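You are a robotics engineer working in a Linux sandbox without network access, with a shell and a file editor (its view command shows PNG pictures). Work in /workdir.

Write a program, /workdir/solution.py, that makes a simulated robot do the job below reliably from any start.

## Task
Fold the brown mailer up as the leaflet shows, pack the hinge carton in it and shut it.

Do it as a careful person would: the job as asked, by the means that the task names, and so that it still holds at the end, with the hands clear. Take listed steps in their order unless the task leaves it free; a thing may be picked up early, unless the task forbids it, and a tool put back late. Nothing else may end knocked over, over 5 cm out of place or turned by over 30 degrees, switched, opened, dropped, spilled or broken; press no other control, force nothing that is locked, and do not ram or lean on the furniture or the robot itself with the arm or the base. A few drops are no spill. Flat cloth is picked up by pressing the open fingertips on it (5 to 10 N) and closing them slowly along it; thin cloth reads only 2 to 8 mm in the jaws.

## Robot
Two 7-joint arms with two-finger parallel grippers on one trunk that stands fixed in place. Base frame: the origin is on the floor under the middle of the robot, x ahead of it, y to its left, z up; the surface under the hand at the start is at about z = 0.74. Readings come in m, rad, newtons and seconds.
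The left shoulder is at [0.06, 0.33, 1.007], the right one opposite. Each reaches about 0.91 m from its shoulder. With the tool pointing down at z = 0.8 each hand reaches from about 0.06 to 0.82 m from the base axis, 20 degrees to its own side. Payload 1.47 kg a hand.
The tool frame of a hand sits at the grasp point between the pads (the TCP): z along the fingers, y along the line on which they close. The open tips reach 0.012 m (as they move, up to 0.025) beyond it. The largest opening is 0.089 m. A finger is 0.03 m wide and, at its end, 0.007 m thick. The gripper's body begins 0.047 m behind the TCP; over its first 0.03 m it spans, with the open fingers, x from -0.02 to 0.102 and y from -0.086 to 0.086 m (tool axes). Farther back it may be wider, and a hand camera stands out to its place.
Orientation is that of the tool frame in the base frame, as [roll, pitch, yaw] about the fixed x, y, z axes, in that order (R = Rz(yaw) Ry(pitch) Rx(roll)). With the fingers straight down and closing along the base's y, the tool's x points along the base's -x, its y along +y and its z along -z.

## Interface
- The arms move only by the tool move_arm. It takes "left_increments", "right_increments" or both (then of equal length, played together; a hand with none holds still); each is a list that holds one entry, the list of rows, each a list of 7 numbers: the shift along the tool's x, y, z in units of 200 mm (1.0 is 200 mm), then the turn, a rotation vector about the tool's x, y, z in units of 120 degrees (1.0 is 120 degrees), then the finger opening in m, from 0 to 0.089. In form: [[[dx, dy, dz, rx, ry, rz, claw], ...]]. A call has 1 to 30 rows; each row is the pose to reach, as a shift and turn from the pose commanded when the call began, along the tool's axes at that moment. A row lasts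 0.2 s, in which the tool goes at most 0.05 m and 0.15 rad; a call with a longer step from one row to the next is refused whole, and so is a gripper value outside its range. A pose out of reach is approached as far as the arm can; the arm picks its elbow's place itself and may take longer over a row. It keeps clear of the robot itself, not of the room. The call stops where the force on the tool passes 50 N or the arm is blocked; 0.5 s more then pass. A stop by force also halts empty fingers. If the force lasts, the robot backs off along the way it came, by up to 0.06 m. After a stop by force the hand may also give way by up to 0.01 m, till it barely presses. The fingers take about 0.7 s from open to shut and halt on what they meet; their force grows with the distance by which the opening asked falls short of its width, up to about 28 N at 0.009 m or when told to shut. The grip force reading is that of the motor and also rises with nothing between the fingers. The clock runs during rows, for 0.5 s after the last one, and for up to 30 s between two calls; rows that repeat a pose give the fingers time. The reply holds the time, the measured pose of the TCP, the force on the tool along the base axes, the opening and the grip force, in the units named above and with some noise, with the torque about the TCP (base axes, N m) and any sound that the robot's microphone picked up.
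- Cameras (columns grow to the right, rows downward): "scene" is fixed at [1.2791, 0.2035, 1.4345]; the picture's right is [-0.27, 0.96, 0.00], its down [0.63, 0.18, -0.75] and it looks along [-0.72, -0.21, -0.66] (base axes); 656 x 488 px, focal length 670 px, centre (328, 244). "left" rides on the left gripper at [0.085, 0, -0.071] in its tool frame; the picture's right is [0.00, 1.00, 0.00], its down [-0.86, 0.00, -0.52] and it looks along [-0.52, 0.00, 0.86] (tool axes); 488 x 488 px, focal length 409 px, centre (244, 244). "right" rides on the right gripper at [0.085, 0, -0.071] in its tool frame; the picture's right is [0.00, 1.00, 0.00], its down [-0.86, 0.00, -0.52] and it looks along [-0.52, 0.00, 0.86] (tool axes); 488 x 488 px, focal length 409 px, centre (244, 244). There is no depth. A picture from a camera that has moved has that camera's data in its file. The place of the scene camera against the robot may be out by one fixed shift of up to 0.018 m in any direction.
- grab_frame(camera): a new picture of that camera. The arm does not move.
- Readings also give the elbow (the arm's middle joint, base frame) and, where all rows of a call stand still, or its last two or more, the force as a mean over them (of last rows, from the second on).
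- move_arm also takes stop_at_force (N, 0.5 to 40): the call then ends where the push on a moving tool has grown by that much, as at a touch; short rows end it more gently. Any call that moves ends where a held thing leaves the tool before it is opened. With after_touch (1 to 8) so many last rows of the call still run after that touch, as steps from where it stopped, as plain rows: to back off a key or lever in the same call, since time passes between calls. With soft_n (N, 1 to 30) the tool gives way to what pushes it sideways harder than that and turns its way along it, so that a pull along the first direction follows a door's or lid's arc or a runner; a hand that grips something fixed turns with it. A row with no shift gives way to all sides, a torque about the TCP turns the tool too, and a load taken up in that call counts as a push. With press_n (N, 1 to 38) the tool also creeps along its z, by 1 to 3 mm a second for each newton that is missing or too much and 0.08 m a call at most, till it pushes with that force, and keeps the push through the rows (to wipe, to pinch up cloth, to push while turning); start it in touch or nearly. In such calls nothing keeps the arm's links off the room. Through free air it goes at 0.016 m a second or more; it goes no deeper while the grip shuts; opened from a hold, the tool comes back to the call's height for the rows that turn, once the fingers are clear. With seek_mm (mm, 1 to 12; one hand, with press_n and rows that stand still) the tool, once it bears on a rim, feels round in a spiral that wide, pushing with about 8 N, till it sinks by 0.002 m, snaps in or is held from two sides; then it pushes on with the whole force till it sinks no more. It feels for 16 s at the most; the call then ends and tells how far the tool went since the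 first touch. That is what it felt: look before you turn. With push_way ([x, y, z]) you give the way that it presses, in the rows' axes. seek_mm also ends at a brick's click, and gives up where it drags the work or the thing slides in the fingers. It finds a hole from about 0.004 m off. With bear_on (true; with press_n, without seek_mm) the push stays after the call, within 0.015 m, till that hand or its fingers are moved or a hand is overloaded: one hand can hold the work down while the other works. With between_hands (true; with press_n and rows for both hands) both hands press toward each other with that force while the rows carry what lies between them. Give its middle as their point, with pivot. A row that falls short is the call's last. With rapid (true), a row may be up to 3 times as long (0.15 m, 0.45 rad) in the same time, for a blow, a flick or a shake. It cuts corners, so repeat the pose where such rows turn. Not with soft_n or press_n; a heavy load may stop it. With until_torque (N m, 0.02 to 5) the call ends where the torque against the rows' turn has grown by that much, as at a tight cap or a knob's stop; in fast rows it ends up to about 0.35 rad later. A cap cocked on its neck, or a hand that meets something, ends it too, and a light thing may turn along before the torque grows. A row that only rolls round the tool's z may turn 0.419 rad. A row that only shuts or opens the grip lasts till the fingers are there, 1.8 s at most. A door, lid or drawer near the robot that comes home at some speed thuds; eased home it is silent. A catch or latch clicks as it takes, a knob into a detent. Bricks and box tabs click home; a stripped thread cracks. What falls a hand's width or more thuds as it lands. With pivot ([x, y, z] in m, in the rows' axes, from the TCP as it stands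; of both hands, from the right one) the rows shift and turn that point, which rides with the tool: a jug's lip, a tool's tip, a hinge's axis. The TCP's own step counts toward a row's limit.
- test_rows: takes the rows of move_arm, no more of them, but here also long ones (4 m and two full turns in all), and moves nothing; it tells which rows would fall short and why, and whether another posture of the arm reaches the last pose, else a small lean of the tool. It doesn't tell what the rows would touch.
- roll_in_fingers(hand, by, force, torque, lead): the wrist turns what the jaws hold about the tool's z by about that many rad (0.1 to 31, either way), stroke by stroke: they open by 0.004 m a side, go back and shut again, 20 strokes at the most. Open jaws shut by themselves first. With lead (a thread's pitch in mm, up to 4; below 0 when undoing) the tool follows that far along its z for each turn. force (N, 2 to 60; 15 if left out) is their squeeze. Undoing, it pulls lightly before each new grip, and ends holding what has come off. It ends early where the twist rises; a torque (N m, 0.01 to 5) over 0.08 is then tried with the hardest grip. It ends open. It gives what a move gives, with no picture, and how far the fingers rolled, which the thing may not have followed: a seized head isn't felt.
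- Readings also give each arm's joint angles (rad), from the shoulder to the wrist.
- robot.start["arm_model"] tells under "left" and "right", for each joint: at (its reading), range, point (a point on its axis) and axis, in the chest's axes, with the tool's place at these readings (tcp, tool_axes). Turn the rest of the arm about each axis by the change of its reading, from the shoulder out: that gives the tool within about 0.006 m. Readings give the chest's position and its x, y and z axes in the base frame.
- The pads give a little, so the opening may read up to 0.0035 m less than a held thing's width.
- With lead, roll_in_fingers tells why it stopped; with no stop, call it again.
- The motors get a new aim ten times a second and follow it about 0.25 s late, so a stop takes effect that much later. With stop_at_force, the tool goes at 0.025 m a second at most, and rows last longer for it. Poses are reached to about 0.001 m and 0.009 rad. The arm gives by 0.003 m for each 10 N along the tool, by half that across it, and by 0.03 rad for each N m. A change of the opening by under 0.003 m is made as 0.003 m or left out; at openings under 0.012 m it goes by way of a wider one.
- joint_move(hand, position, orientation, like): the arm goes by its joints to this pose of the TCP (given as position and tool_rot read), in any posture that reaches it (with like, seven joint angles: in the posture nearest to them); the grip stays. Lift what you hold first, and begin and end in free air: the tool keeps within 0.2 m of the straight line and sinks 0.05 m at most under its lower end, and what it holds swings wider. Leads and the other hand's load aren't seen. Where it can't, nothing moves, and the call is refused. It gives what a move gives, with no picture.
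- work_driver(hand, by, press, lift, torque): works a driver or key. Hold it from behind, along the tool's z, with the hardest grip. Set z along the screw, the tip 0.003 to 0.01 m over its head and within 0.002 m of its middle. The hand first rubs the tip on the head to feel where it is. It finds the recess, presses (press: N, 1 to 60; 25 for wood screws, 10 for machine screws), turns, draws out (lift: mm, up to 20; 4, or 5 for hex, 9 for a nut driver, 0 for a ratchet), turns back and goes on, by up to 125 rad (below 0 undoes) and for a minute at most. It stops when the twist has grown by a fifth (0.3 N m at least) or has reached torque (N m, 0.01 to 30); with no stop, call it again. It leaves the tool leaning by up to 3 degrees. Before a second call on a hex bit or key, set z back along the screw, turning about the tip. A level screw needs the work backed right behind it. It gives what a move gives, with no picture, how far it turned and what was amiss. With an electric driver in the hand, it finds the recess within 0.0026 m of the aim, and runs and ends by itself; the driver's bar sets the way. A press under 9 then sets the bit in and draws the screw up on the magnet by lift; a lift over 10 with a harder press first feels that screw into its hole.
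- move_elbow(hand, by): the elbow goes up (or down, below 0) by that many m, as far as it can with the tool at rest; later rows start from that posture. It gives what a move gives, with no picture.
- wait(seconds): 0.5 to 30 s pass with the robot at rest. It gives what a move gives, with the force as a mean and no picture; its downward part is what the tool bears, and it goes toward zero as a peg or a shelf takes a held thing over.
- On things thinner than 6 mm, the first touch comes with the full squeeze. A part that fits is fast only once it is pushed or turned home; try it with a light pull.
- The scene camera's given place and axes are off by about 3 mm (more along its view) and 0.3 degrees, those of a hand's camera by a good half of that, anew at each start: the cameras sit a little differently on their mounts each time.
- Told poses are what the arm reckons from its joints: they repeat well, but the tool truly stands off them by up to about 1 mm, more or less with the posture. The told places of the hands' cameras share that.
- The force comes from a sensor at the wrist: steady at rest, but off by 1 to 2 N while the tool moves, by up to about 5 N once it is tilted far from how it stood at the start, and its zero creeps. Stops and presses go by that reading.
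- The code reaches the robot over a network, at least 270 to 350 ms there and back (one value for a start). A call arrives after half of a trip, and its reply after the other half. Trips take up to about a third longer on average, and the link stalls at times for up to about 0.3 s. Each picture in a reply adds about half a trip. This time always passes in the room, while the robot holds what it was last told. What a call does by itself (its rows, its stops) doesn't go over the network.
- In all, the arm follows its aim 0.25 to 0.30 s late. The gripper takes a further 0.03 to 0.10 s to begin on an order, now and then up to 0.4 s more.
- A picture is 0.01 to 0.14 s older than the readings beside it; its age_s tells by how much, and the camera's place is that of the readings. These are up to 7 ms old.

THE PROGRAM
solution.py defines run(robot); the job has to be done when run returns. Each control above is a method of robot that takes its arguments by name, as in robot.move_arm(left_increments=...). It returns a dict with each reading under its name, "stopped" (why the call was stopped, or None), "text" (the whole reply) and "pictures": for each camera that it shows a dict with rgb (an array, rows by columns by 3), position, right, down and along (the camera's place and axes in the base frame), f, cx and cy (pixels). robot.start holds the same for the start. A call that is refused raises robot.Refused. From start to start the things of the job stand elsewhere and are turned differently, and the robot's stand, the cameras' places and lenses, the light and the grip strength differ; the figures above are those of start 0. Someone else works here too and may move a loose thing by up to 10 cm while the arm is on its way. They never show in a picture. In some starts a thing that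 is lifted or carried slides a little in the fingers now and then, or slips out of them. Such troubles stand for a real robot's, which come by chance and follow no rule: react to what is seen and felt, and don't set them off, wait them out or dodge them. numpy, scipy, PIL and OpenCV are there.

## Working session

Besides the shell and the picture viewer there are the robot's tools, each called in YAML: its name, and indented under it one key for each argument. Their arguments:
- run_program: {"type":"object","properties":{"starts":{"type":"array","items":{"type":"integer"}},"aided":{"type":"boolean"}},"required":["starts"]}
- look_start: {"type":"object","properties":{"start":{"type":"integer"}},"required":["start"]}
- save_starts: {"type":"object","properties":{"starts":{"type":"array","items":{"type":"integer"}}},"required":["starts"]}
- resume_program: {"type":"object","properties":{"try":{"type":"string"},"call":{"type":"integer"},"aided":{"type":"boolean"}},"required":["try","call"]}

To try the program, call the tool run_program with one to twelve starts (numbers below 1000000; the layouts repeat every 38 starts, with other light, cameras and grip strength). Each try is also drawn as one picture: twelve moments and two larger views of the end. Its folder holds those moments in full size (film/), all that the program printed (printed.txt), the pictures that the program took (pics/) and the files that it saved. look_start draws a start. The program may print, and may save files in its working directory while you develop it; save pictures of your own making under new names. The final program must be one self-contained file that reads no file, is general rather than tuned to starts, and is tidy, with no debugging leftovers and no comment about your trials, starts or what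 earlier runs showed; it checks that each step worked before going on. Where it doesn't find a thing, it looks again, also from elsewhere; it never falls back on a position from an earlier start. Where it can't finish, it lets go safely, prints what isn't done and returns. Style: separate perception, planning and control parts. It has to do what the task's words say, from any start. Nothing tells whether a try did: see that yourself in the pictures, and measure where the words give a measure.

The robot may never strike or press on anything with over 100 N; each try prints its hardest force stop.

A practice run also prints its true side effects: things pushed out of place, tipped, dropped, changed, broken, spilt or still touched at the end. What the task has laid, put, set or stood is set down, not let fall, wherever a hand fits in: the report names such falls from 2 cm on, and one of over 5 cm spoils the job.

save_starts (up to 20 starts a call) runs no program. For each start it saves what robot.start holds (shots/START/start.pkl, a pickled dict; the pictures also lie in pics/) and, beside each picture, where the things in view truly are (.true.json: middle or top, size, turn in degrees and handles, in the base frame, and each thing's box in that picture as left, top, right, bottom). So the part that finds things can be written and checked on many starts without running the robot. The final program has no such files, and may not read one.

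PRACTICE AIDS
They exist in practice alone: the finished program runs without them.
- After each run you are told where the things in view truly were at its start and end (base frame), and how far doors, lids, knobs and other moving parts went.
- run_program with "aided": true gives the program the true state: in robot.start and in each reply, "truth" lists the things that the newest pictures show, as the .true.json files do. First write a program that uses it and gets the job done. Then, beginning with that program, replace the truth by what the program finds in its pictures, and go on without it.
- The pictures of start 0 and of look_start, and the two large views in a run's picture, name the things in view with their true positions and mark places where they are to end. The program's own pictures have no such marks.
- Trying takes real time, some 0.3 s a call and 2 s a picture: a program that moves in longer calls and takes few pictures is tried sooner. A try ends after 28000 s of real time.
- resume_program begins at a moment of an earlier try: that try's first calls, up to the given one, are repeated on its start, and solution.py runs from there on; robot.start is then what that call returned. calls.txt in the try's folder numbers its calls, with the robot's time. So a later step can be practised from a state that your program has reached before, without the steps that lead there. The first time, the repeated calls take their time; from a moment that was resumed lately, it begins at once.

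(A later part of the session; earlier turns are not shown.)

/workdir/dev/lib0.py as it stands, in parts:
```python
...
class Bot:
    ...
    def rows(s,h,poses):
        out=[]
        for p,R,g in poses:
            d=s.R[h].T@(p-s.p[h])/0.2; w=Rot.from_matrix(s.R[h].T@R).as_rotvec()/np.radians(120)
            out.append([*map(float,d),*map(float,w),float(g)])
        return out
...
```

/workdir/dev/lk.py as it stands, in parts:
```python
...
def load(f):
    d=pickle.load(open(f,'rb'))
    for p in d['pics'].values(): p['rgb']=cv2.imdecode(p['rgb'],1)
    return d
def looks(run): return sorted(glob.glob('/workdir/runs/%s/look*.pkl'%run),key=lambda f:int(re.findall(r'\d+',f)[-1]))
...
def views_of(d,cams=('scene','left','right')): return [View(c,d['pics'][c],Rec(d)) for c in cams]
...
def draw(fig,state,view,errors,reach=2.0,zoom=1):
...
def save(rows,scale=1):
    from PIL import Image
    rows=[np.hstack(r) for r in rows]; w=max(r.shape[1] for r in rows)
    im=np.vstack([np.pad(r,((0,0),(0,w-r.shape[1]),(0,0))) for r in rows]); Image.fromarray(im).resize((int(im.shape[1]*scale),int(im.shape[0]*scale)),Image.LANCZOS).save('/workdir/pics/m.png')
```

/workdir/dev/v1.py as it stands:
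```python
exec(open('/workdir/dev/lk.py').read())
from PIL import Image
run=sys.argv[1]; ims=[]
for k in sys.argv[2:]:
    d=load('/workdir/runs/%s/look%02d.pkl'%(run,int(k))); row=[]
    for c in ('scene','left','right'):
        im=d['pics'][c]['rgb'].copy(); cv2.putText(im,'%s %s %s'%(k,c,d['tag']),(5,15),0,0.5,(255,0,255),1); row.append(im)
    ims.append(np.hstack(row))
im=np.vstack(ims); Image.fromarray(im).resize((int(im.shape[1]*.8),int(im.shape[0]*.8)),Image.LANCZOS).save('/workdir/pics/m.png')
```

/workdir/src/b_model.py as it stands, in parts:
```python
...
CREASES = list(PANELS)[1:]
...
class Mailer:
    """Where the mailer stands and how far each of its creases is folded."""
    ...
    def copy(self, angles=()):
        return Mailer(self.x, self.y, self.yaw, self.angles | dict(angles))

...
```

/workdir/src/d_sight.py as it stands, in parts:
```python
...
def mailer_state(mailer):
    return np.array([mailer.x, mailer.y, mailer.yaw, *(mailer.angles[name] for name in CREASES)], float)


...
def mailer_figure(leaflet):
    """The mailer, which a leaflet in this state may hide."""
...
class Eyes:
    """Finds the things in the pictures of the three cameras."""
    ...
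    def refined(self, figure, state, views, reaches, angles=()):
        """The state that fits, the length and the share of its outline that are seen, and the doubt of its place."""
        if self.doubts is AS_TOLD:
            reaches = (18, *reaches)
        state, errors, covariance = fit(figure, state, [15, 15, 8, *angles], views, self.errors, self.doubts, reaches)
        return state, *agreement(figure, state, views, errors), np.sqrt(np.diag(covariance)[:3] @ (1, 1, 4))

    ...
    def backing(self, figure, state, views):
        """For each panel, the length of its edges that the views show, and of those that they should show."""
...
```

View /workdir/pics/m.png

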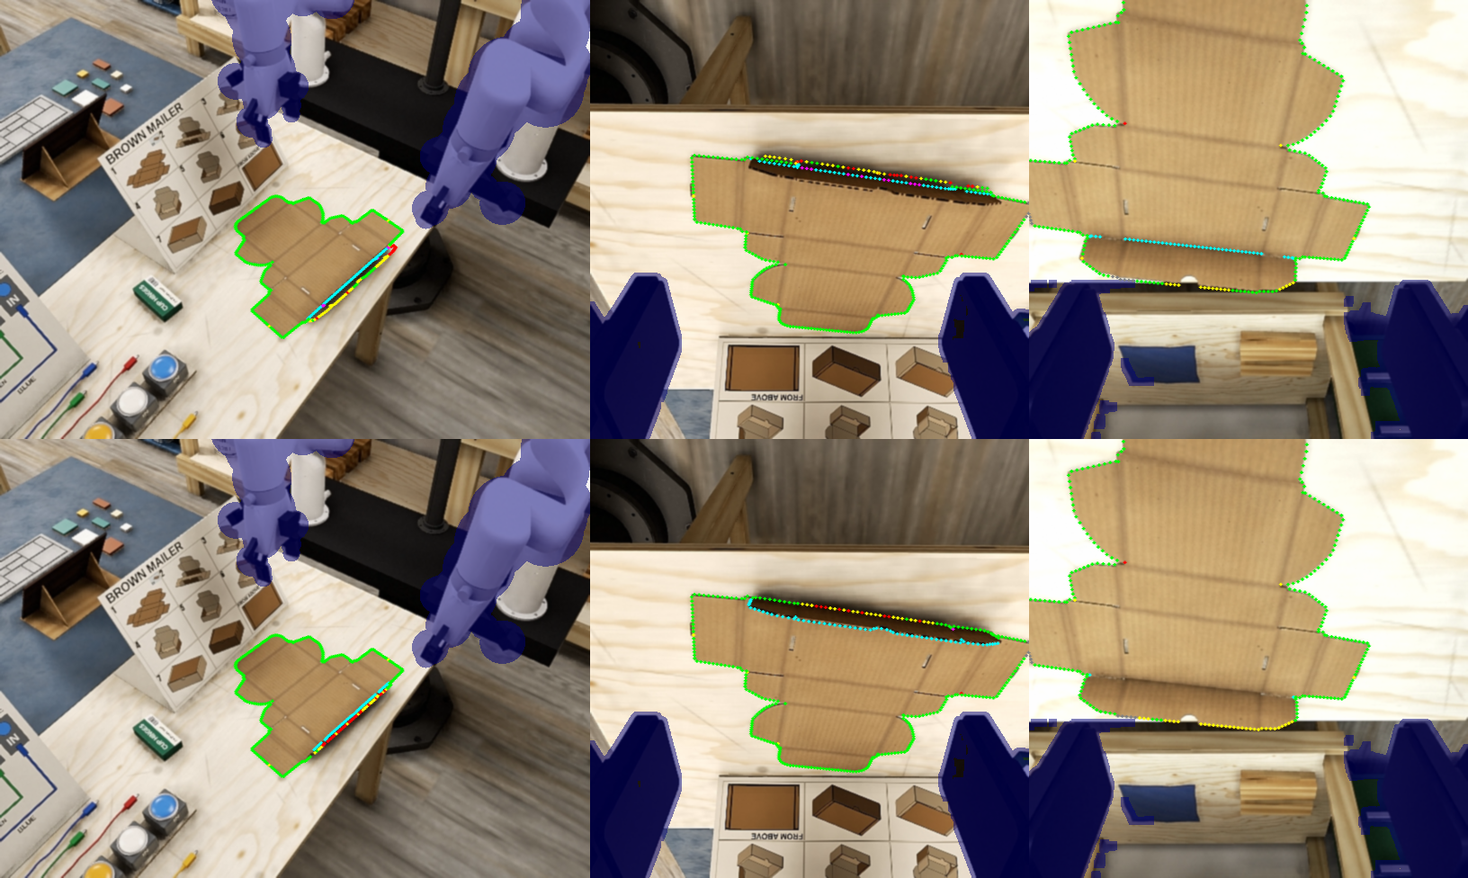

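```bash
cd /workdir && sed -i "s/im=d\['pics'\]\[c\]\['rgb'\].copy()/im=d['pics'][c]['rgb'].copy() if c in d['pics'] else np.zeros((488,488,3),np.uint8)/" dev/v1.py && OMP_NUM_THREADS=1 python dev/v1.py 048_start54 3 15 32
```

```text
(no output)
```

View /workdir/pics/m.png

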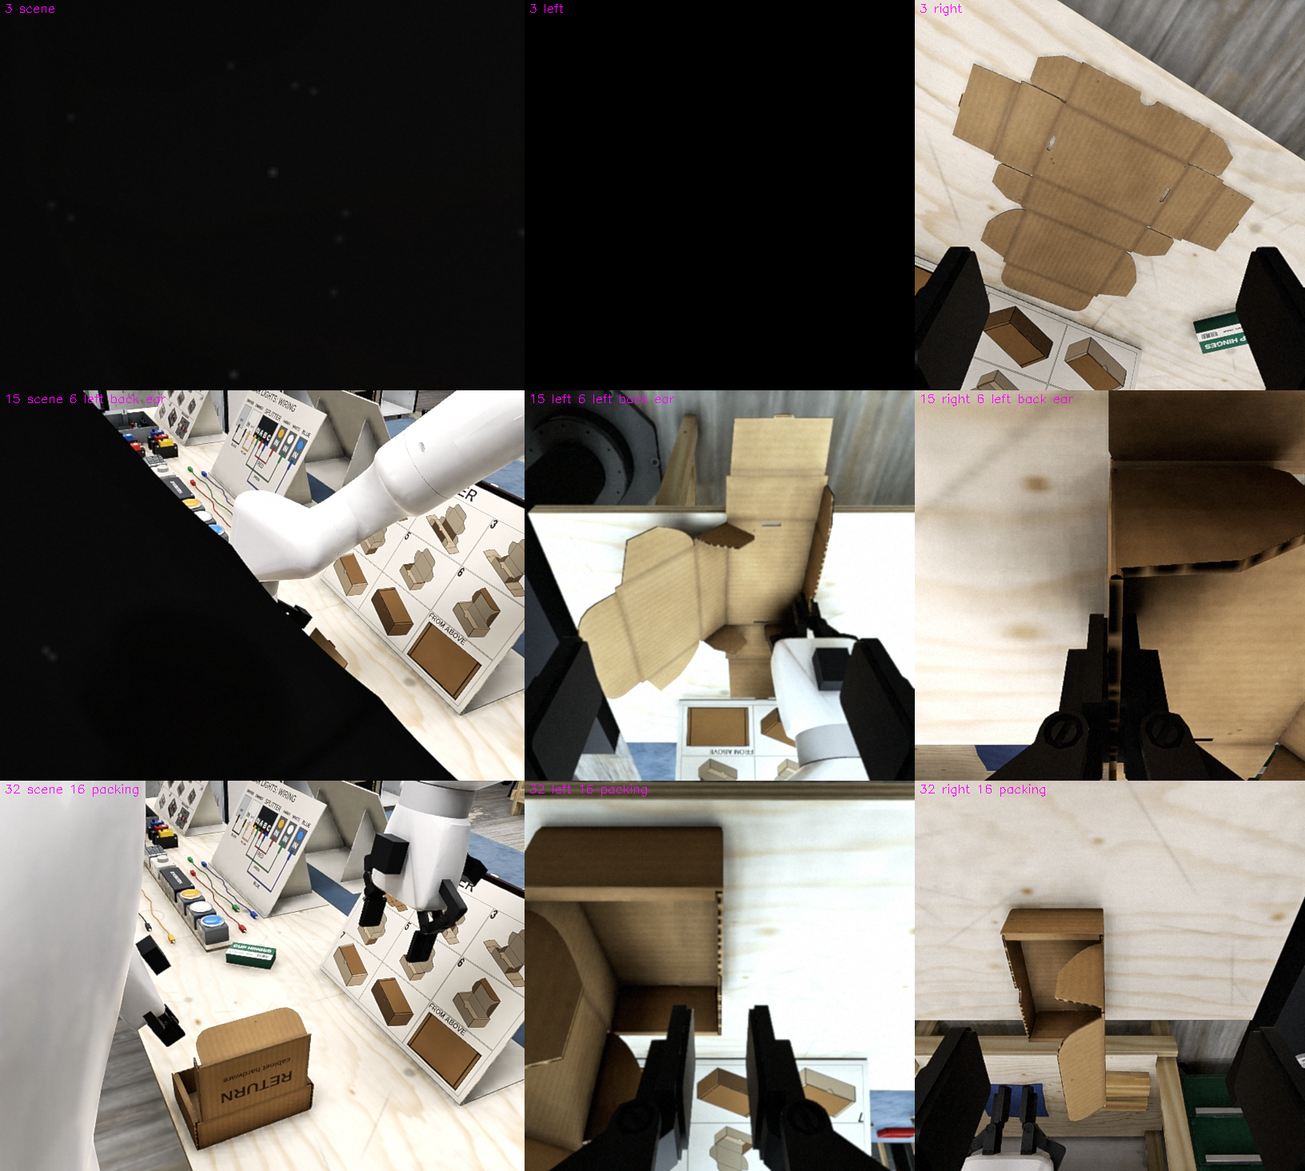

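```bash
cd /workdir && cat > /tmp/a.py <<'E'
exec(open('/workdir/dev/lk.py').read())
import json
for n in range(38):
    d=json.load(open(f'/workdir/shots/{n}/pics/000_scene.json')); print(n,np.round(d['position'],2),end='; ')
print()
for k in range(0,43):
    d=load('/workdir/runs/048_start54/look%02d.pkl'%k); c=np.array(d['pics']['scene']['position'])*1e3
    g={h:(np.linalg.norm(b[:,:3]-c,axis=1)-b[:,3]) for h,b in d['bodies'].items()}
    im=d['pics']['scene']['rgb'].max(axis=2)
    print(k,{h:(int(v.min()),int(v.argmin())) for h,v in g.items()},'dark %.2f'%(im<25).mean())
E
OMP_NUM_THREADS=1 python /tmp/a.py; cat dev/fake.py
```

```text
0 [1.3 0.2 1.4]; 1 [1.3 0.4 1.4]; 2 [1.  0.4 1.6]; 3 [1.2 0.3 1.4]; 4 [1.2 0.4 1.4]; 5 [1.  0.4 1.6]; 6 [1.2 0.4 1.4]; 7 [1.2 0.3 1.4]; 8 [1.2 0.3 1.5]; 9 [1.2 0.5 1.4]; 10 [1.2 0.4 1.3]; 11 [1.3 0.8 1.7]; 12 [1.5 0.6 2.2]; 13 [1.1 0.3 1.6]; 14 [1.2 0.5 1.5]; 15 [1.3 0.7 1.6]; 16 [1.1 0.4 1.5]; 17 [1.  0.3 1.6]; 18 [-0.2  0.4  1.6]; 19 [1.2 0.4 1.4]; 20 [1.3 0.4 1.8]; 21 [1.  0.5 1.5]; 22 [-0.2  0.3  1.7]; 23 [1.2 0.5 1.3]; 24 [1.2 0.2 1.5]; 25 [1.3 0.5 1.8]; 26 [1.3 0.2 1.4]; 27 [1.2 0.5 1.4]; 28 [0.9 0.3 1.5]; 29 [1.1 0.6 1.4]; 30 [1.1 0.5 1.4]; 31 [1.3 0.5 1.8]; 32 [1.3 0.5 1.8]; 33 [-0.   0.1  1.4]; 34 [1.1 0.6 1.5]; 35 [1.1 0.3 1.6]; 36 [1.4 0.4 1.6]; 37 [0.  0.2 1.4]; 
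0 {'left': (94, 18), 'right': (571, 11)} dark 0.04
1 {'left': (121, 17), 'right': (523, 18)} dark 0.01
2 {'left': (83, 17), 'right': (523, 18)} dark 0.00
3 {'left': (-14, 18), 'right': (453, 18)} dark 1.00
4 {'left': (-14, 18), 'right': (481, 18)} dark 1.00
5 {'left': (110, 17), 'right': (501, 18)} dark 0.02
6 {'left': (13, 18), 'right': (534, 18)} dark 0.43
7 {'left': (52, 18), 'right': (523, 18)} dark 0.01
8 {'left': (160, 17), 'right': (530, 27)} dark 0.04
9 {'left': (152, 17), 'right': (531, 27)} dark 0.04
10 {'left': (-17, 18), 'right': (535, 18)} dark 0.17
11 {'left': (136, 17), 'right': (523, 27)} dark 0.04
12 {'left': (136, 17), 'right': (526, 27)} dark 0.04
13 {'left': (136, 17), 'right': (525, 27)} dark 0.04
14 {'left': (136, 17), 'right': (524, 27)} dark 0.04
15 {'left': (-19, 18), 'right': (470, 18)} dark 0.51
16 {'left': (74, 17), 'right': (470, 18)} dark 0.01
17 {'left': (-19, 18), 'right': (470, 18)} dark 0.55
18 {'left': (74, 17), 'right': (470, 18)} dark 0.01
19 {'left': (-18, 18), 'right': (470, 18)} dark 0.54
20 {'left': (74, 17), 'right': (470, 18)} dark 0.01
21 {'left': (-18, 18), 'right': (472, 18)} dark 0.22
22 {'left': (78, 17), 'right': (472, 18)} dark 0.02
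23 {'left': (106, 17), 'right': (531, 27)} dark 0.03
24 {'left': (-17, 18), 'right': (463, 18)} dark 0.17
25 {'left': (116, 17), 'right': (531, 27)} dark 0.03
26 {'left': (-17, 18), 'right': (531, 27)} dark 0.19
27 {'left': (-17, 18), 'right': (508, 18)} dark 0.19
28 {'left': (-17, 18), 'right': (497, 18)} dark 0.17
29 {'left': (-18, 18), 'right': (497, 18)} dark 0.28
30 {'left': (-17, 18), 'right': (497, 18)} dark 0.16
31 {'left': (136, 17), 'right': (531, 27)} dark 0.03
32 {'left': (83, 17), 'right': (531, 27)} dark 0.03
33 {'left': (-18, 18), 'right': (530, 27)} dark 0.36
34 {'left': (-18, 18), 'right': (530, 27)} dark 0.36
35 {'left': (-14, 18), 'right': (561, 18)} dark 1.00
36 {'left': (-17, 18), 'right': (529, 27)} dark 0.17
37 {'left': (-17, 18), 'right': (529, 27)} dark 0.17
38 {'left': (-15, 18), 'right': (562, 15)} dark 1.00
39 {'left': (-17, 18), 'right': (529, 27)} dark 0.15
40 {'left': (-17, 18), 'right': (529, 27)} dark 0.15
41 {'left': (-14, 18), 'right': (561, 15)} dark 1.00
42 {'left': (-17, 18), 'right': (530, 27)} dark 0.16
"""offline dry run: a robot that goes exactly where it is told; the mailer does what is expected"""
import sys,glob; sys.path.insert(0,'/workdir')
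exec(''.join(open(f).read() for f in sorted(glob.glob('/workdir/src/[a-y]_*.py'))+['/workdir/dev/aid.py']))
class FakeRobot:
    Refused=KeyboardInterrupt
    def __init__(s,n):
        s.start=pickle.load(open('/workdir/shots/%d/start.pkl'%n,'rb')); s.n=n
        s.k={h:Kinematics(s.start,h) for h in HANDS}; s.q={h:np.array(s.start[h+'_joint angles']) for h in HANDS}
        s.T={h:s.k[h].forward(s.q[h])[0] for h in HANDS}; s.g={h:88. for h in HANDS}; s.t=0; s.bad=[]; s.jumps=0; s.job=None
    def reply(s):
        r=dict(clock=s.t,stopped=None,text='',heard='click')
        for h in HANDS:
            names={f.name for f in traceback.extract_stack()}
            r[h+'_position']=s.T[h][:3,3]/1e3; r[h+'_tool_rot']=Rotation.from_matrix(s.T[h][:3,:3]).as_euler('xyz'); r[h+'_joint angles']=s.q[h]
            r[h+'_opening']=max(s.g[h],50 if 'grip_carton' in names or s.job.holds.get(h)=='carton' else 9 if 'pinch_side' in names else 2.5)/1e3
            r[h+'_contact_force']=np.array([0,0,20.*(s.job.holds.get(h)=='press')])
        return r
    def move_arm(s,**k):
        for h in HANDS:
            if h+'_increments' in k:
                T0=s.T[h]; rows=k[h+'_increments'][0]
                for r in rows:
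                    s.T[h]=T0@pose(Rotation.from_rotvec(np.radians(120*np.array(r[3:6]))).as_matrix(),200*np.array(r[:3])); s.g[h]=r[6]*1e3
                    s.q[h],e=s.k[h].solve(s.T[h],s.q[h])
                    if e>1: s.bad.append((h,round(e),[f.name for f in traceback.extract_stack()][-6:-3]))
        s.t+=0.2*len(rows)+0.9; return s.reply()
    def joint_move(s,hand,position,orientation,like):
        s.T[hand]=pose(Rotation.from_euler('xyz',orientation).as_matrix(),np.array(position)*1e3); s.q[hand]=np.array(like); s.t+=2.2; s.jumps+=1; return s.reply()
class FakeEyes:
    def __init__(s,n): s.m=from_truth(first_truth(n)); s.c=true_things(s.m.T)['carton']
    def views(s,names=CAMERAS): return list(names)
    def leaflet(s,V): return true_things(s.m.T)['leaflet']
    def blank(s,V,near=None): return s.m
    def calibrate(s,b,V): return b
    def rim(s,V): return 50*round((s.leaflet(V).frame[1,3]+82+385+10)/50)-10
    def mailer(s,V,e,*a): return e.copy()
    def carton(s,V,m): return s.c
LOG=[]
def rated(options,rate):
    r=_rated(options,rate); f=sys._getframe(1)
    if f.f_code.co_name=='best' and r[0]<0.65: LOG.append('%s:%.2f'%(f.f_back.f_code.co_name,r[0]))
    return r
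def fake(n):
    r=FakeRobot(n); a=Arms(r); e=FakeEyes(n); j=Job(a,e); r.job=j
    j.feel_edge=lambda hand,stop_at,way,reach,force:(j.stroke(hand,[stop_at(reach)]),(reach,force/1.8))[1]; a.bear=lambda *x:None
    j.feel_height=lambda hand,stop_at,level:(j.stroke(hand,[stop_at(level)]),level)[1]
    P=j.planner; drag,put,dc=P.drag,j.put_in,j.drag_carton
    def d2(c,m):
        h,st=drag(c,m); d=st[1][0][:3,3]-st[0][0][:3,3]; e.next=Block(shift(0.9*d)@c.frame,CARTON)
        LOG.append('drag %s lean %.0f %s'%(h[0],np.degrees(np.arccos(-st[0][0][2,2])),d[:2].round())); return h,st
    def b2(c): dc(c); e.c=e.next
    def p2(*x): put(*x); e.c=carton_at(j.mailer.x,j.mailer.y,j.mailer.yaw,3)
    P.drag,j.put_in,j.drag_carton=d2,p2,b2
    LOG.clear(); j.survey(); print('survey t=%.0f'%r.t,LOG,r.bad,end=' '); return j,r
def dry(n):
    j,r=fake(n); out=[]; t=time.time(); last=None
    for k,(name,step,done) in enumerate(j.steps()):
        LOG.clear()
        try:
            step()
            if not done(): raise Trouble("not done")
        except Trouble as e: out.append('%d FAILS %s %s'%(k,e,LOG)); break
        p=(round(j.mailer.x),round(j.mailer.y),round(j.mailer.yaw))
        if LOG or r.bad or p!=last: out.append('%d%s%s%s'%(k,p if p!=last else '',LOG or '',r.bad[:1] or '')); r.bad=[]; last=p
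    print(n,'t=%.0f jumps %d cpu %.0f'%(r.t,r.jumps,time.time()-t),' '.join(out),flush=True)
if __name__=='__main__':
    for n in sys.argv[1:]: dry(int(n))
```

```bash
cd /workdir && OMP_NUM_THREADS=1 python dev/v1.py 048_start54 29 34 35; grep -n -A12 "^-- 16" runs/048_start54/log.txt | cut -c1-200;  grep -A60 "^-- 16" runs/048_start53/log.txt | cut -c1-170
```

```text
222:-- 16 packing t=685
223-   690 l[-80.7  52.  126.9] F[-0.8 -0.7 -0.4] g19.9/0N box [-0.1  0.2] -0 t0 
224-  carton32 None true (array([849., -90., 753.]), -131)
225-   (outlook rates -inf)
226-Trouble with the packing: there is no room for the arms
227-   699 l[-131.    52.1  235.3] F[-0.9 -0.4 -0.2] g19.9/0N box [-0.1  0.2] -0 t0 
228-   704 l[-293.4  -78.4  358.4] F[-0.8 -0.5 -0.1] g88.0 box [-0.1  0.2] -0 t0 
229-  see33 t=711 err 0.5 -0.7 0.1 1785/0.71/0.8  (478 85 -90) 
230-  carton34 (array([848.7, -90.1, 753. ]), -129) true (array([849., -90., 753.]), -131)
231-   721 r[177.8 -59.2 258.3] F[-0.  -0.1 -0.1] g0.0 box [-0.5  0.7] -0 t0 
232-  carton35 None true (array([849., -90., 753.]), -131)
233-   (outlook rates -inf)
234-Trouble with the packing: there is no room for the arms
-- 16 packing t=637
   642 l[-81.7  51.9 127. ] F[ 0.4  0.1 -0.3] g20.0/0N box [-0.5 -0.2] 0 t0 
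  carton28 (array([792.8, -11.5, 753. ]), -67) true (array([793., -10., 753.]), -68)
   649 l[-82.1  51.8 127.5] F[ 0.3 -0.2 -0.5] g0.0 box [-0.5 -0.2] 0 t0 
  carton29 None true (array([793., -10., 753.]), -68)
   (outlook rates -inf)
Trouble with the packing: there is no room for the arms
   656 l[126.4 272.4 188.9] F[ 0.4 -0.1  0. ] g0.0 box [-0.5 -0.2] 0 tNone 
   660 l[-245.2  -79.9  359.2] F[ 0.1  0.1 -0.1] g87.6 box [-0.5 -0.2] 0 tNone 
  see30 t=667 err 0.7 -0.3 -0.1 1927/0.87/0.8  (479 134 -90) 
  carton31 (array([792.8, -11.5, 753. ]), -67) true (array([793., -10., 753.]), -68)
   676 l[-178.   -59.6  258.4] F[ 0.6 -0.2  0. ] g0.0 box [-0.7  0.3] 0 t0 
  carton32 (array([793.4, -10. , 753. ]), -68) true (array([793., -10., 753.]), -68)
   682 l[149.4 326.1  45.1] F[ 0.2  0.1 -1.1] g0.0 box [-0.7  0.3] 0 tNone 
   684 l[149.8 327.   34.9] F[0.3 0.2 0. ] g0.0 STOP stopped in row 4 (left hand): the force on the tool changed by as much as was as box [-0.7  0.3] 0 tNone 
   688 l[ 54.5 240.5  35.1] F[1.8 1.2 2.6] g0.0 box [-0.7  0.3] 0 tNone 
   689 l[ 53.3 238.4  80.9] F[ 0.8  0.  -0.6] g0.0 box [-0.7  0.3] 0 tNone 
  carton33 None true (array([708.,  84., 753.]), -68)
   (outlook rates -inf)
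Trouble with the packing: there is no room for the arms
   696 l[-245.4  -79.   359.3] F[ 0.3  0.3 -0.1] g88.4 box [-0.7  0.3] 0 t0 
  see34 t=703 err 0.7 -0.2 -0.2 1926/0.86/0.8  (479 134 -90) 
  carton35 (array([708. ,  84.5, 753. ]), -68) true (array([708.,  84., 753.]), -68)
  carton36 (array([708. ,  84.6, 753. ]), -68) true (array([708.,  84., 753.]), -68)
   717 l[ 48.2 230.7  58.9] F[0.8 0.3 1.2] g88.4 box [-0.7  0.2] 0 t0 
   719 l[ 49.4 229.1  24.8] F[ 0.6 -0.2  0.2] g88.4 box [-0.7  0.2] 0 t0 
   722 l[ 49.4 229.1  14.5] F[ 0.3 -0.3  2.4] g50.0 box [-0.7  0.2] 0 t0 
   724 l[ 49.1 228.7  20.9] F[ 0.5  0.2 -1.7] g50.0 box [-0.7  0.2] 0 t0 
   728 l[ -0.8 134.9  24.3] F[ 0.1  0.1 -2.1] g50.0 box [-0.7  0.2] 0 t0 
  see37 t=728 err 0.5 0.0 -0.4 1043/0.89/1.0  (479 135 -90) 
   734 l[-0.4  1.4 36.1] F[ 0.6 -0.2 -1.5] g50.0 box [-0.7  0.2] 0 t0 
   735 l[-0.9  1.5 24.1] F[ 0.5 -0.4 -1.5] g50.0 STOP stopped in row 3 (left hand): the force on the tool changed by as much as was as box [-0.7  1.2] 0 t0 
   739 l[ -0.3  94.3 153.9] F[ 0.5 -0.2 -0.8] g59.6 box [  0.3 -10.8] -1 t0 tuck=50
   740 l[ -0.3  96.8 162.4] F[ 0.5 -0.4 -0.5] g87.6 box [  0.3 -10.8] -1 t0 
  see38 t=743 err 0.4 -0.0 -0.1 1964/0.85/0.8 tuck=52(50) (468 134 -91) 
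  carton39 (array([448.2, 134.4, 756. ]), -92) true (array([467., 135., 756.]), 89)
-- 17 shutting t=743
   751 r[178.3 -45.9 258.6] F[ 0.1 -0.1  0.3] g0.0 box [-0.4  0. ] 0 t0 
   761 l[-244.8  -72.7  348. ] F[ 0.4 -0.2  0. ] g44.8/0N box [-0.4  0. ] 0 t0 
  see40 t=763 err -0.7 0.7 -0.1 1199/0.93/0.9  (469 135 -91) 
   768 r[  0.1 -66.2  37.5] F[-0.5 -0.9  0.9] g0.0 box [-0.4  1. ] 0 t0 
   775 l[ 0.2 18.4 75. ] F[-0.1 -1.6  5.2] g35.6/9N box [-0.4  1. ] 0 t0 lid=63 tuck=129
   777 l[ 0.1 23.7 65.1] F[1.  3.4 6.7] g44.8/5N box [-0.4  0. ] 0 t0 lid=73 tuck=110
   780 l[ 0.2 40.1 53.3] F[ 0.  -1.8  4.6] g72.4 box [-0.4  3. ] 0 t0 lid=91 tuck=88
   781 l[ -0.1  40.1 201. ] F[ 0.1  0.1 -0.3] g71.6 box [-0.4  3. ] 0 t0 
   784 r[ 10.6 -73.  151.3] F[ 0.  -0.2  0.6] g0.0 box [-0.4  3. ] 0 t0 
   785 l[  0.3  40.1 206.9] F[ 0.3 -0.2  0.2] g87.6 box [-0.4  3. ] 0 t0 
   791 r[ 18.3 -77.7 158.5] F[-0.1 -0.3  1. ] g87.6 box [-0.4  3. ] 0 t0 
  see41 t=796 err 0.8 0.1 0.1 1549/0.92/0.8 lid=93(91) (471 133 -91) 
```

View /workdir/pics/m.png

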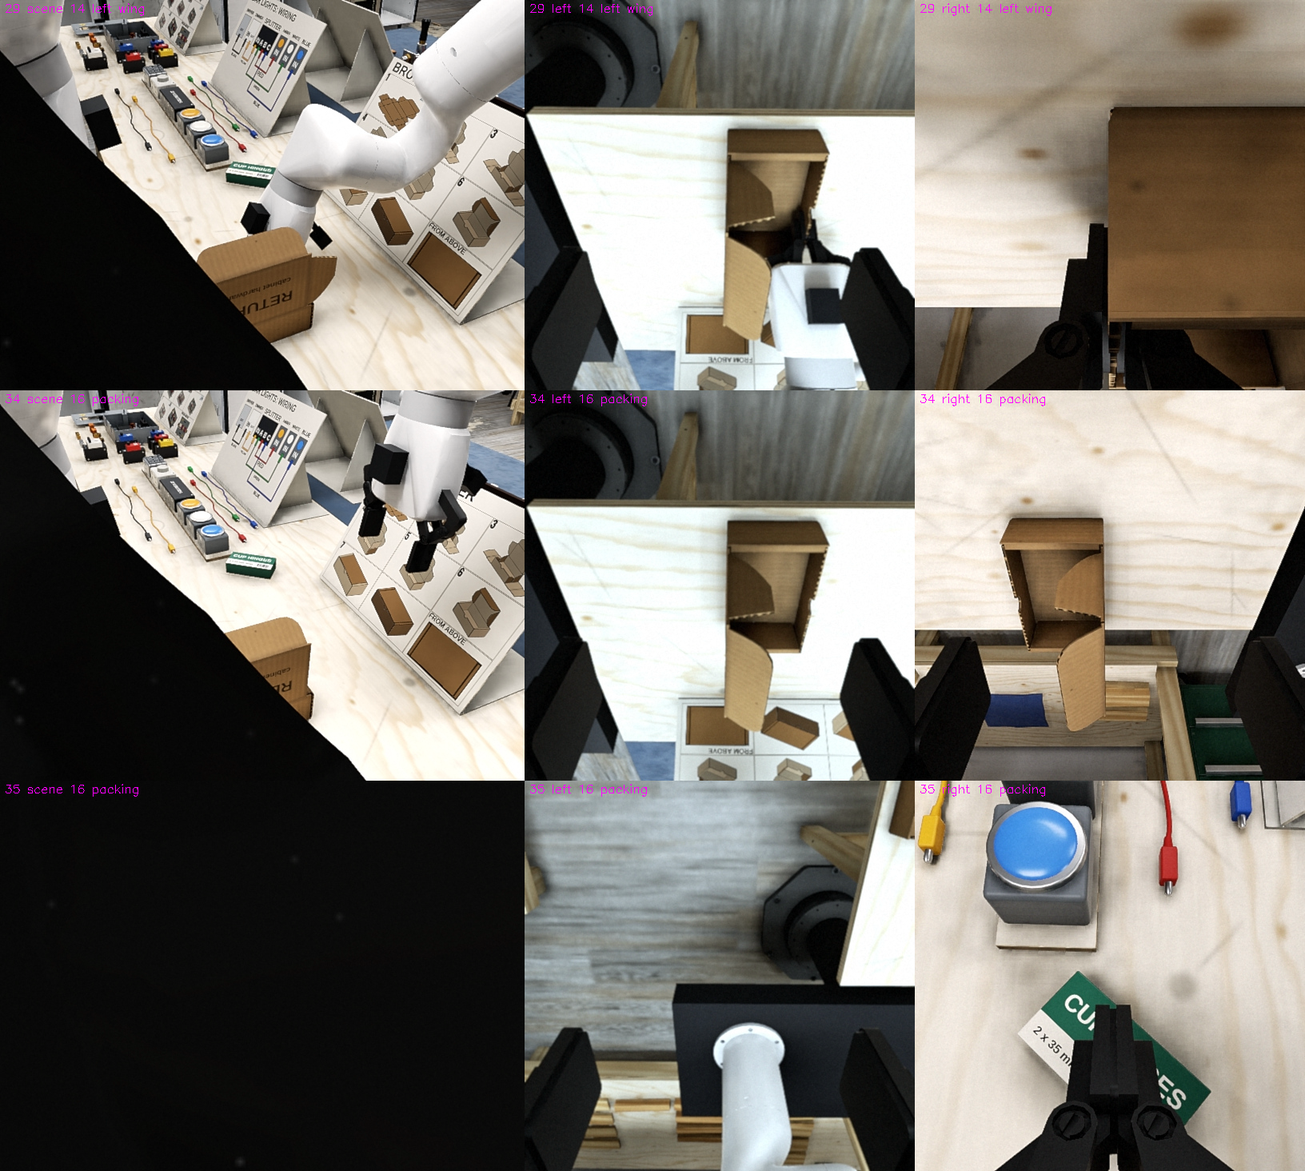

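```bash
cd /workdir && grep -v "^   [0-9]* [lr]\[" runs/048_start48/log.txt | cut -c1-200 | sed -n '28,80p'; cat dev/p10.py dev/p11.py; cat /tmp/an.py
```

```text
   (wall_hold rates 0.64)
  see15 t=318 err -0.2 0.8 0.2 1676/0.83/0.9 back=46(46) be-=88(92) (479 98 -90) 
-- 7 left front ear t=318
  see16 t=336 err 0.1 0.1 0.0 1663/0.82/0.9 fe-=88(90) (479 98 -90) 
-- 8 left outer wall t=336
  see17 t=367 err 0.0 0.3 -0.0 1605/0.81/1.0 o-=41(40) t-=10(10) (479 98 -90) 
-- 9 right inner wall t=367
  see18 t=377 err 0.4 0.1 0.0 1600/0.82/1.0  (480 88 -90) 
  see19 t=397 err 0.1 -0.0 -0.3 1511/0.87/1.0 front=90(90) back=86(87) be-=88(96) (480 88 -90) 
-- 10 left inner wall t=432
  see20 t=438 err -0.5 -0.6 -0.5 1371/0.80/1.1 back=87(88) (479 90 -90) 
-- 11 right tab t=469
  see21 t=484 err -1.3 -1.0 0.0 1111/0.87/0.9 o+=88(89) w-=114(0) t-=80(74) i-=100(106) (479 90 -90) 
-- 12 left tab t=484
  see22 t=501 err 0.2 -0.9 -0.2 2252/0.84/0.8 w-=114(0) o-=90(89) (479 90 -90) 
-- 13 tuck t=501
  see23 t=507 err 0.3 0.4 -0.0 2026/0.89/0.8 w-=114(0) (480 90 -90) 
  see24 t=542 err -0.3 -0.0 0.5 1237/0.86/1.0 tuck=58(56) w-=114(-1) (478 89 -90) 
-- 14 left wing t=542
-- 15 right wing t=542
  see25 t=586 err -0.5 0.6 -0.7 1112/0.87/1.0 w+=94(94) w-=114(-1) (480 91 -91) 
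-- 16 packing t=586
  carton26 (array([790.3, -76.6, 753. ]), -50) true (array([792., -78., 753.]), -49)
  carton27 (array([791.7, -78.1, 753. ]), -49) true (array([792., -78., 753.]), -49)
  carton28 (array([709.4,  20.5, 753. ]), -48) true (array([710.,  20., 753.]), -49)
  carton29 (array([710.,  20., 753.]), -49) true (array([710.,  20., 753.]), -49)
  carton30 (array([658.4,  89.8, 753. ]), -50) true (array([658.,  90., 753.]), -49)
  carton31 (array([657.8,  90.1, 753. ]), -49) true (array([658.,  90., 753.]), -49)
  see32 t=660 err 0.3 0.8 -0.7 972/0.81/1.1 w-=114(-1) (480 90 -91) 
  see33 t=676 err 0.1 -0.7 -0.1 2249/0.83/0.8 tuck=51(50) w-=114(-1) (469 91 -91) 
  carton34 (array([469.6,  90.4, 756. ]), 89) true (array([470.,  90., 756.]), 89)
-- 17 shutting t=676
  see35 t=697 err 0.0 0.3 -0.2 1260/0.79/1.0 w-=114(-1) (470 91 -91) 
  see36 t=731 err -0.3 -0.7 0.3 1755/0.86/0.8 lid=93(89) w-=114(-25) (473 90 -91) 
"""merit curve of one crease: run look crease"""
exec(open('/workdir/dev/lk.py').read())
d=load('runs/%s/look%02d.pkl'%(sys.argv[1],int(sys.argv[2]))); name=eval(sys.argv[3]); V=views_of(d); e=Eyes(None); e.errors,e.doubts,e.leaflet_state=d['errors'],d['doubts'],d['leaflet']
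fig=mailer_figure(e.leaflet_state); m=Mailer(*d['expected']); st=mailer_state(m); k=CREASES.index(name)+3
print('expected',show(m),d['changed']); print('truth',show(from_truth(d['truth'],m)))
s1=e.refined(fig,st,V,(12,8,5,3),[6. if n in d['changed'] else 2. for n in CREASES])[0]; print('first',show(state_mailer(s1)))
for a in range(30,100,3):
    s=s1.copy(); s[k]=a; print(a,end=': ')
    for v in V:
        sh,du=e.backing(fig,s,[v]); print('%5.0f/%5.0f'%(sh.sum(),du.sum()),end=' ')
    sh,du=e.backing(fig,s,V); print('%.0f'%(sh-.7*du).sum())
rows=[]
for a in map(float,sys.argv[4:]):
    s=s1.copy(); s[k]=a; rows.append([draw(fig,s,v,e.errors) for v in V])
save(rows,.9)
"""scan tables for worked creases: true cases and faked failures -> /tmp/scan_RUN.pkl"""
exec(open('/workdir/dev/lk.py').read())
for run in sys.argv[1:]:
    out=[]; prev=None; T=None
    for f in looks(run):
        d=load(f)
        T=from_truth(d['truth'],T)
        if 'expected' not in d: continue
        V=views_of(d); e=Eyes(None); e.errors,e.doubts,e.leaflet_state=d['errors'],d['doubts'],d['leaflet']; fig=mailer_figure(e.leaflet_state); m=Mailer(*d['expected'])
        cases=[('ok',m,V,T)]
        if prev and len(d['changed'])>0 and prev[2].offset(m)<6: cases.append(('fail',prev[2].copy({k:m.angles[k] for k in d['changed']}),prev[0],prev[1]))
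        for kind,mm,VV,TT in cases:
            if not d['changed'] or TT.tilt and TT.tilt>2: continue
            s1=e.refined(fig,mailer_state(mm),VV,(12,8,5,3),[6. if n in d['changed'] else 2. for n in CREASES])[0]
            name=d['changed'][0]; k=CREASES.index(name)+3; tab=[]
            for a in (s1[k],*steps(-6,126,3)):
                s=s1.copy(); s[k]=a; sh,du=e.backing(fig,s,VV); tab.append((a,sh.sum(),du.sum()))
            out.append((run,f[-6:-4],kind,name,TT.angles[name],np.array(tab)))
        prev=V,T.copy(),Mailer(T.x,T.y,T.yaw,m.angles|{k:T.angles[k] for k in d['changed']}); prev[1].tilt=T.tilt
    pickle.dump(out,open('/tmp/scan_%s.pkl'%run,'wb'))
import pickle,glob,numpy as np
C=sum((pickle.load(open(f,'rb')) for f in sorted(glob.glob('/tmp/scan_*.pkl'))),[])
print(len(C),sum(c[2]=='ok' for c in C))
def ev(pen,gain,drop,verbose=False):
    bad={'ok':0,'fail':0}
    for run,k,kind,name,t,tab in C:
        m=tab[:,1]-pen*tab[:,2]; miss=tab[:,2]-tab[:,1]; ok=(m>m[0]+gain)&(miss<miss[0]-drop)
        a=tab[np.where(ok,m,-1e9).argmax(),0] if ok.any() else tab[0,0]
        if abs(a-t)>11:
            bad[kind]+=1
            j=m.argmax()
            if verbose: print('  ',run,k,kind,name,'true %.0f exp %.0f got %.0f'%(t,tab[0,0],a),'best %.0f gain %.0f drop %.0f'%(tab[j,0],m[j]-m[0],miss[0]-miss[j]))
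    return bad
for pen in (.6,.7,.8,.9):
    for gain in (15,30,50):
        print(pen,gain,[tuple(ev(pen,gain,drop).values()) for drop in (-999,0,15,30,50)])
ev(.7,30,-999,True); print(); ev(.7,30,15,True)
```

```bash
cd /workdir && cat > dev/p12.py <<'E'
"""scan table of one crease over several looks: run crease looks..."""
exec(open('/workdir/dev/lk.py').read())
name=eval(sys.argv[2]); rows=[]
for lk in sys.argv[3:]:
    d=load('runs/%s/look%02d.pkl'%(sys.argv[1],int(lk))); V=views_of(d); e=Eyes(None); e.errors,e.doubts,e.leaflet_state=d['errors'],d['doubts'],d['leaflet']
    fig=mailer_figure(e.leaflet_state); m=Mailer(*d['expected']); st=mailer_state(m); k=CREASES.index(name)+3
    s1=e.refined(fig,st,V,(12,8,5,3),[6. if n in d['changed'] else 2. for n in CREASES])[0]; print(lk,'expected %.0f'%s1[k],end=' | ')
    for a in (s1[k],0,3,94,114):
        s=s1.copy(); s[k]=a; sh,du=e.backing(fig,s,V); print('%.0f: %.0f/%.0f m%.0f miss%.0f'%(a,sh[k-2],du[k-2],(sh-.7*du).sum(),(du-sh).sum()),end=' | ')
    print(); rows.append([draw(fig,s1,v,e.errors) for v in V])
save(rows[:2],.9)
E
OMP_NUM_THREADS=1 python dev/p12.py 048_start48 "('wing',-1)" 21 22 23 24 25 32 33 35 36
```

```text
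21 expected 0 | 0: 4/55 m429 miss138 | 0: 5/55 m430 miss138 | 3: 5/55 m430 miss138 | 94: 73/98 m457 miss106 | 114: 75/100 m461 miss98 | 
22 expected 114 | 114: 251/486 m700 miss673 | 0: 134/134 m833 miss440 | 3: 248/248 m865 miss433 | 94: 225/494 m673 miss704 | 114: 251/486 m700 miss674 | 
23 expected 114 | 114: 222/392 m805 miss337 | 0: 195/195 m927 miss168 | 3: 305/305 m951 miss164 | 94: 202/393 m787 miss359 | 114: 222/392 m805 miss337 | 
24 expected 114 | 114: 232/362 m500 miss235 | 0: 130/130 m589 miss106 | 3: 175/175 m585 miss103 | 94: 232/368 m498 miss240 | 114: 231/362 m499 miss235 | 
25 expected 114 | 114: 0/0 m501 miss111 | 0: 0/0 m501 miss111 | 3: 0/0 m501 miss111 | 94: 0/0 m501 miss111 | 114: 0/0 m501 miss111 | 
32 expected 114 | 114: 108/148 m445 miss153 | 0: 130/130 m477 miss112 | 3: 130/130 m477 miss112 | 94: 101/172 m417 miss189 | 114: 108/148 m445 miss153 | 
33 expected 114 | 114: 186/368 m882 miss497 | 0: 130/130 m994 miss315 | 3: 130/130 m1005 miss320 | 94: 192/368 m889 miss491 | 114: 186/368 m882 miss497 | 
35 expected 114 | 114: 102/180 m593 miss195 | 0: 314/328 m671 miss102 | 3: 320/324 m681 miss92 | 94: 96/180 m587 miss202 | 114: 102/180 m593 miss194 | 
36 expected 114 | 114: 39/116 m99 miss956 | 0: 210/362 m330 miss614 | 3: 229/359 m353 miss589 | 94: 62/164 m87 miss983 | 114: 40/116 m100 miss956 | 
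```

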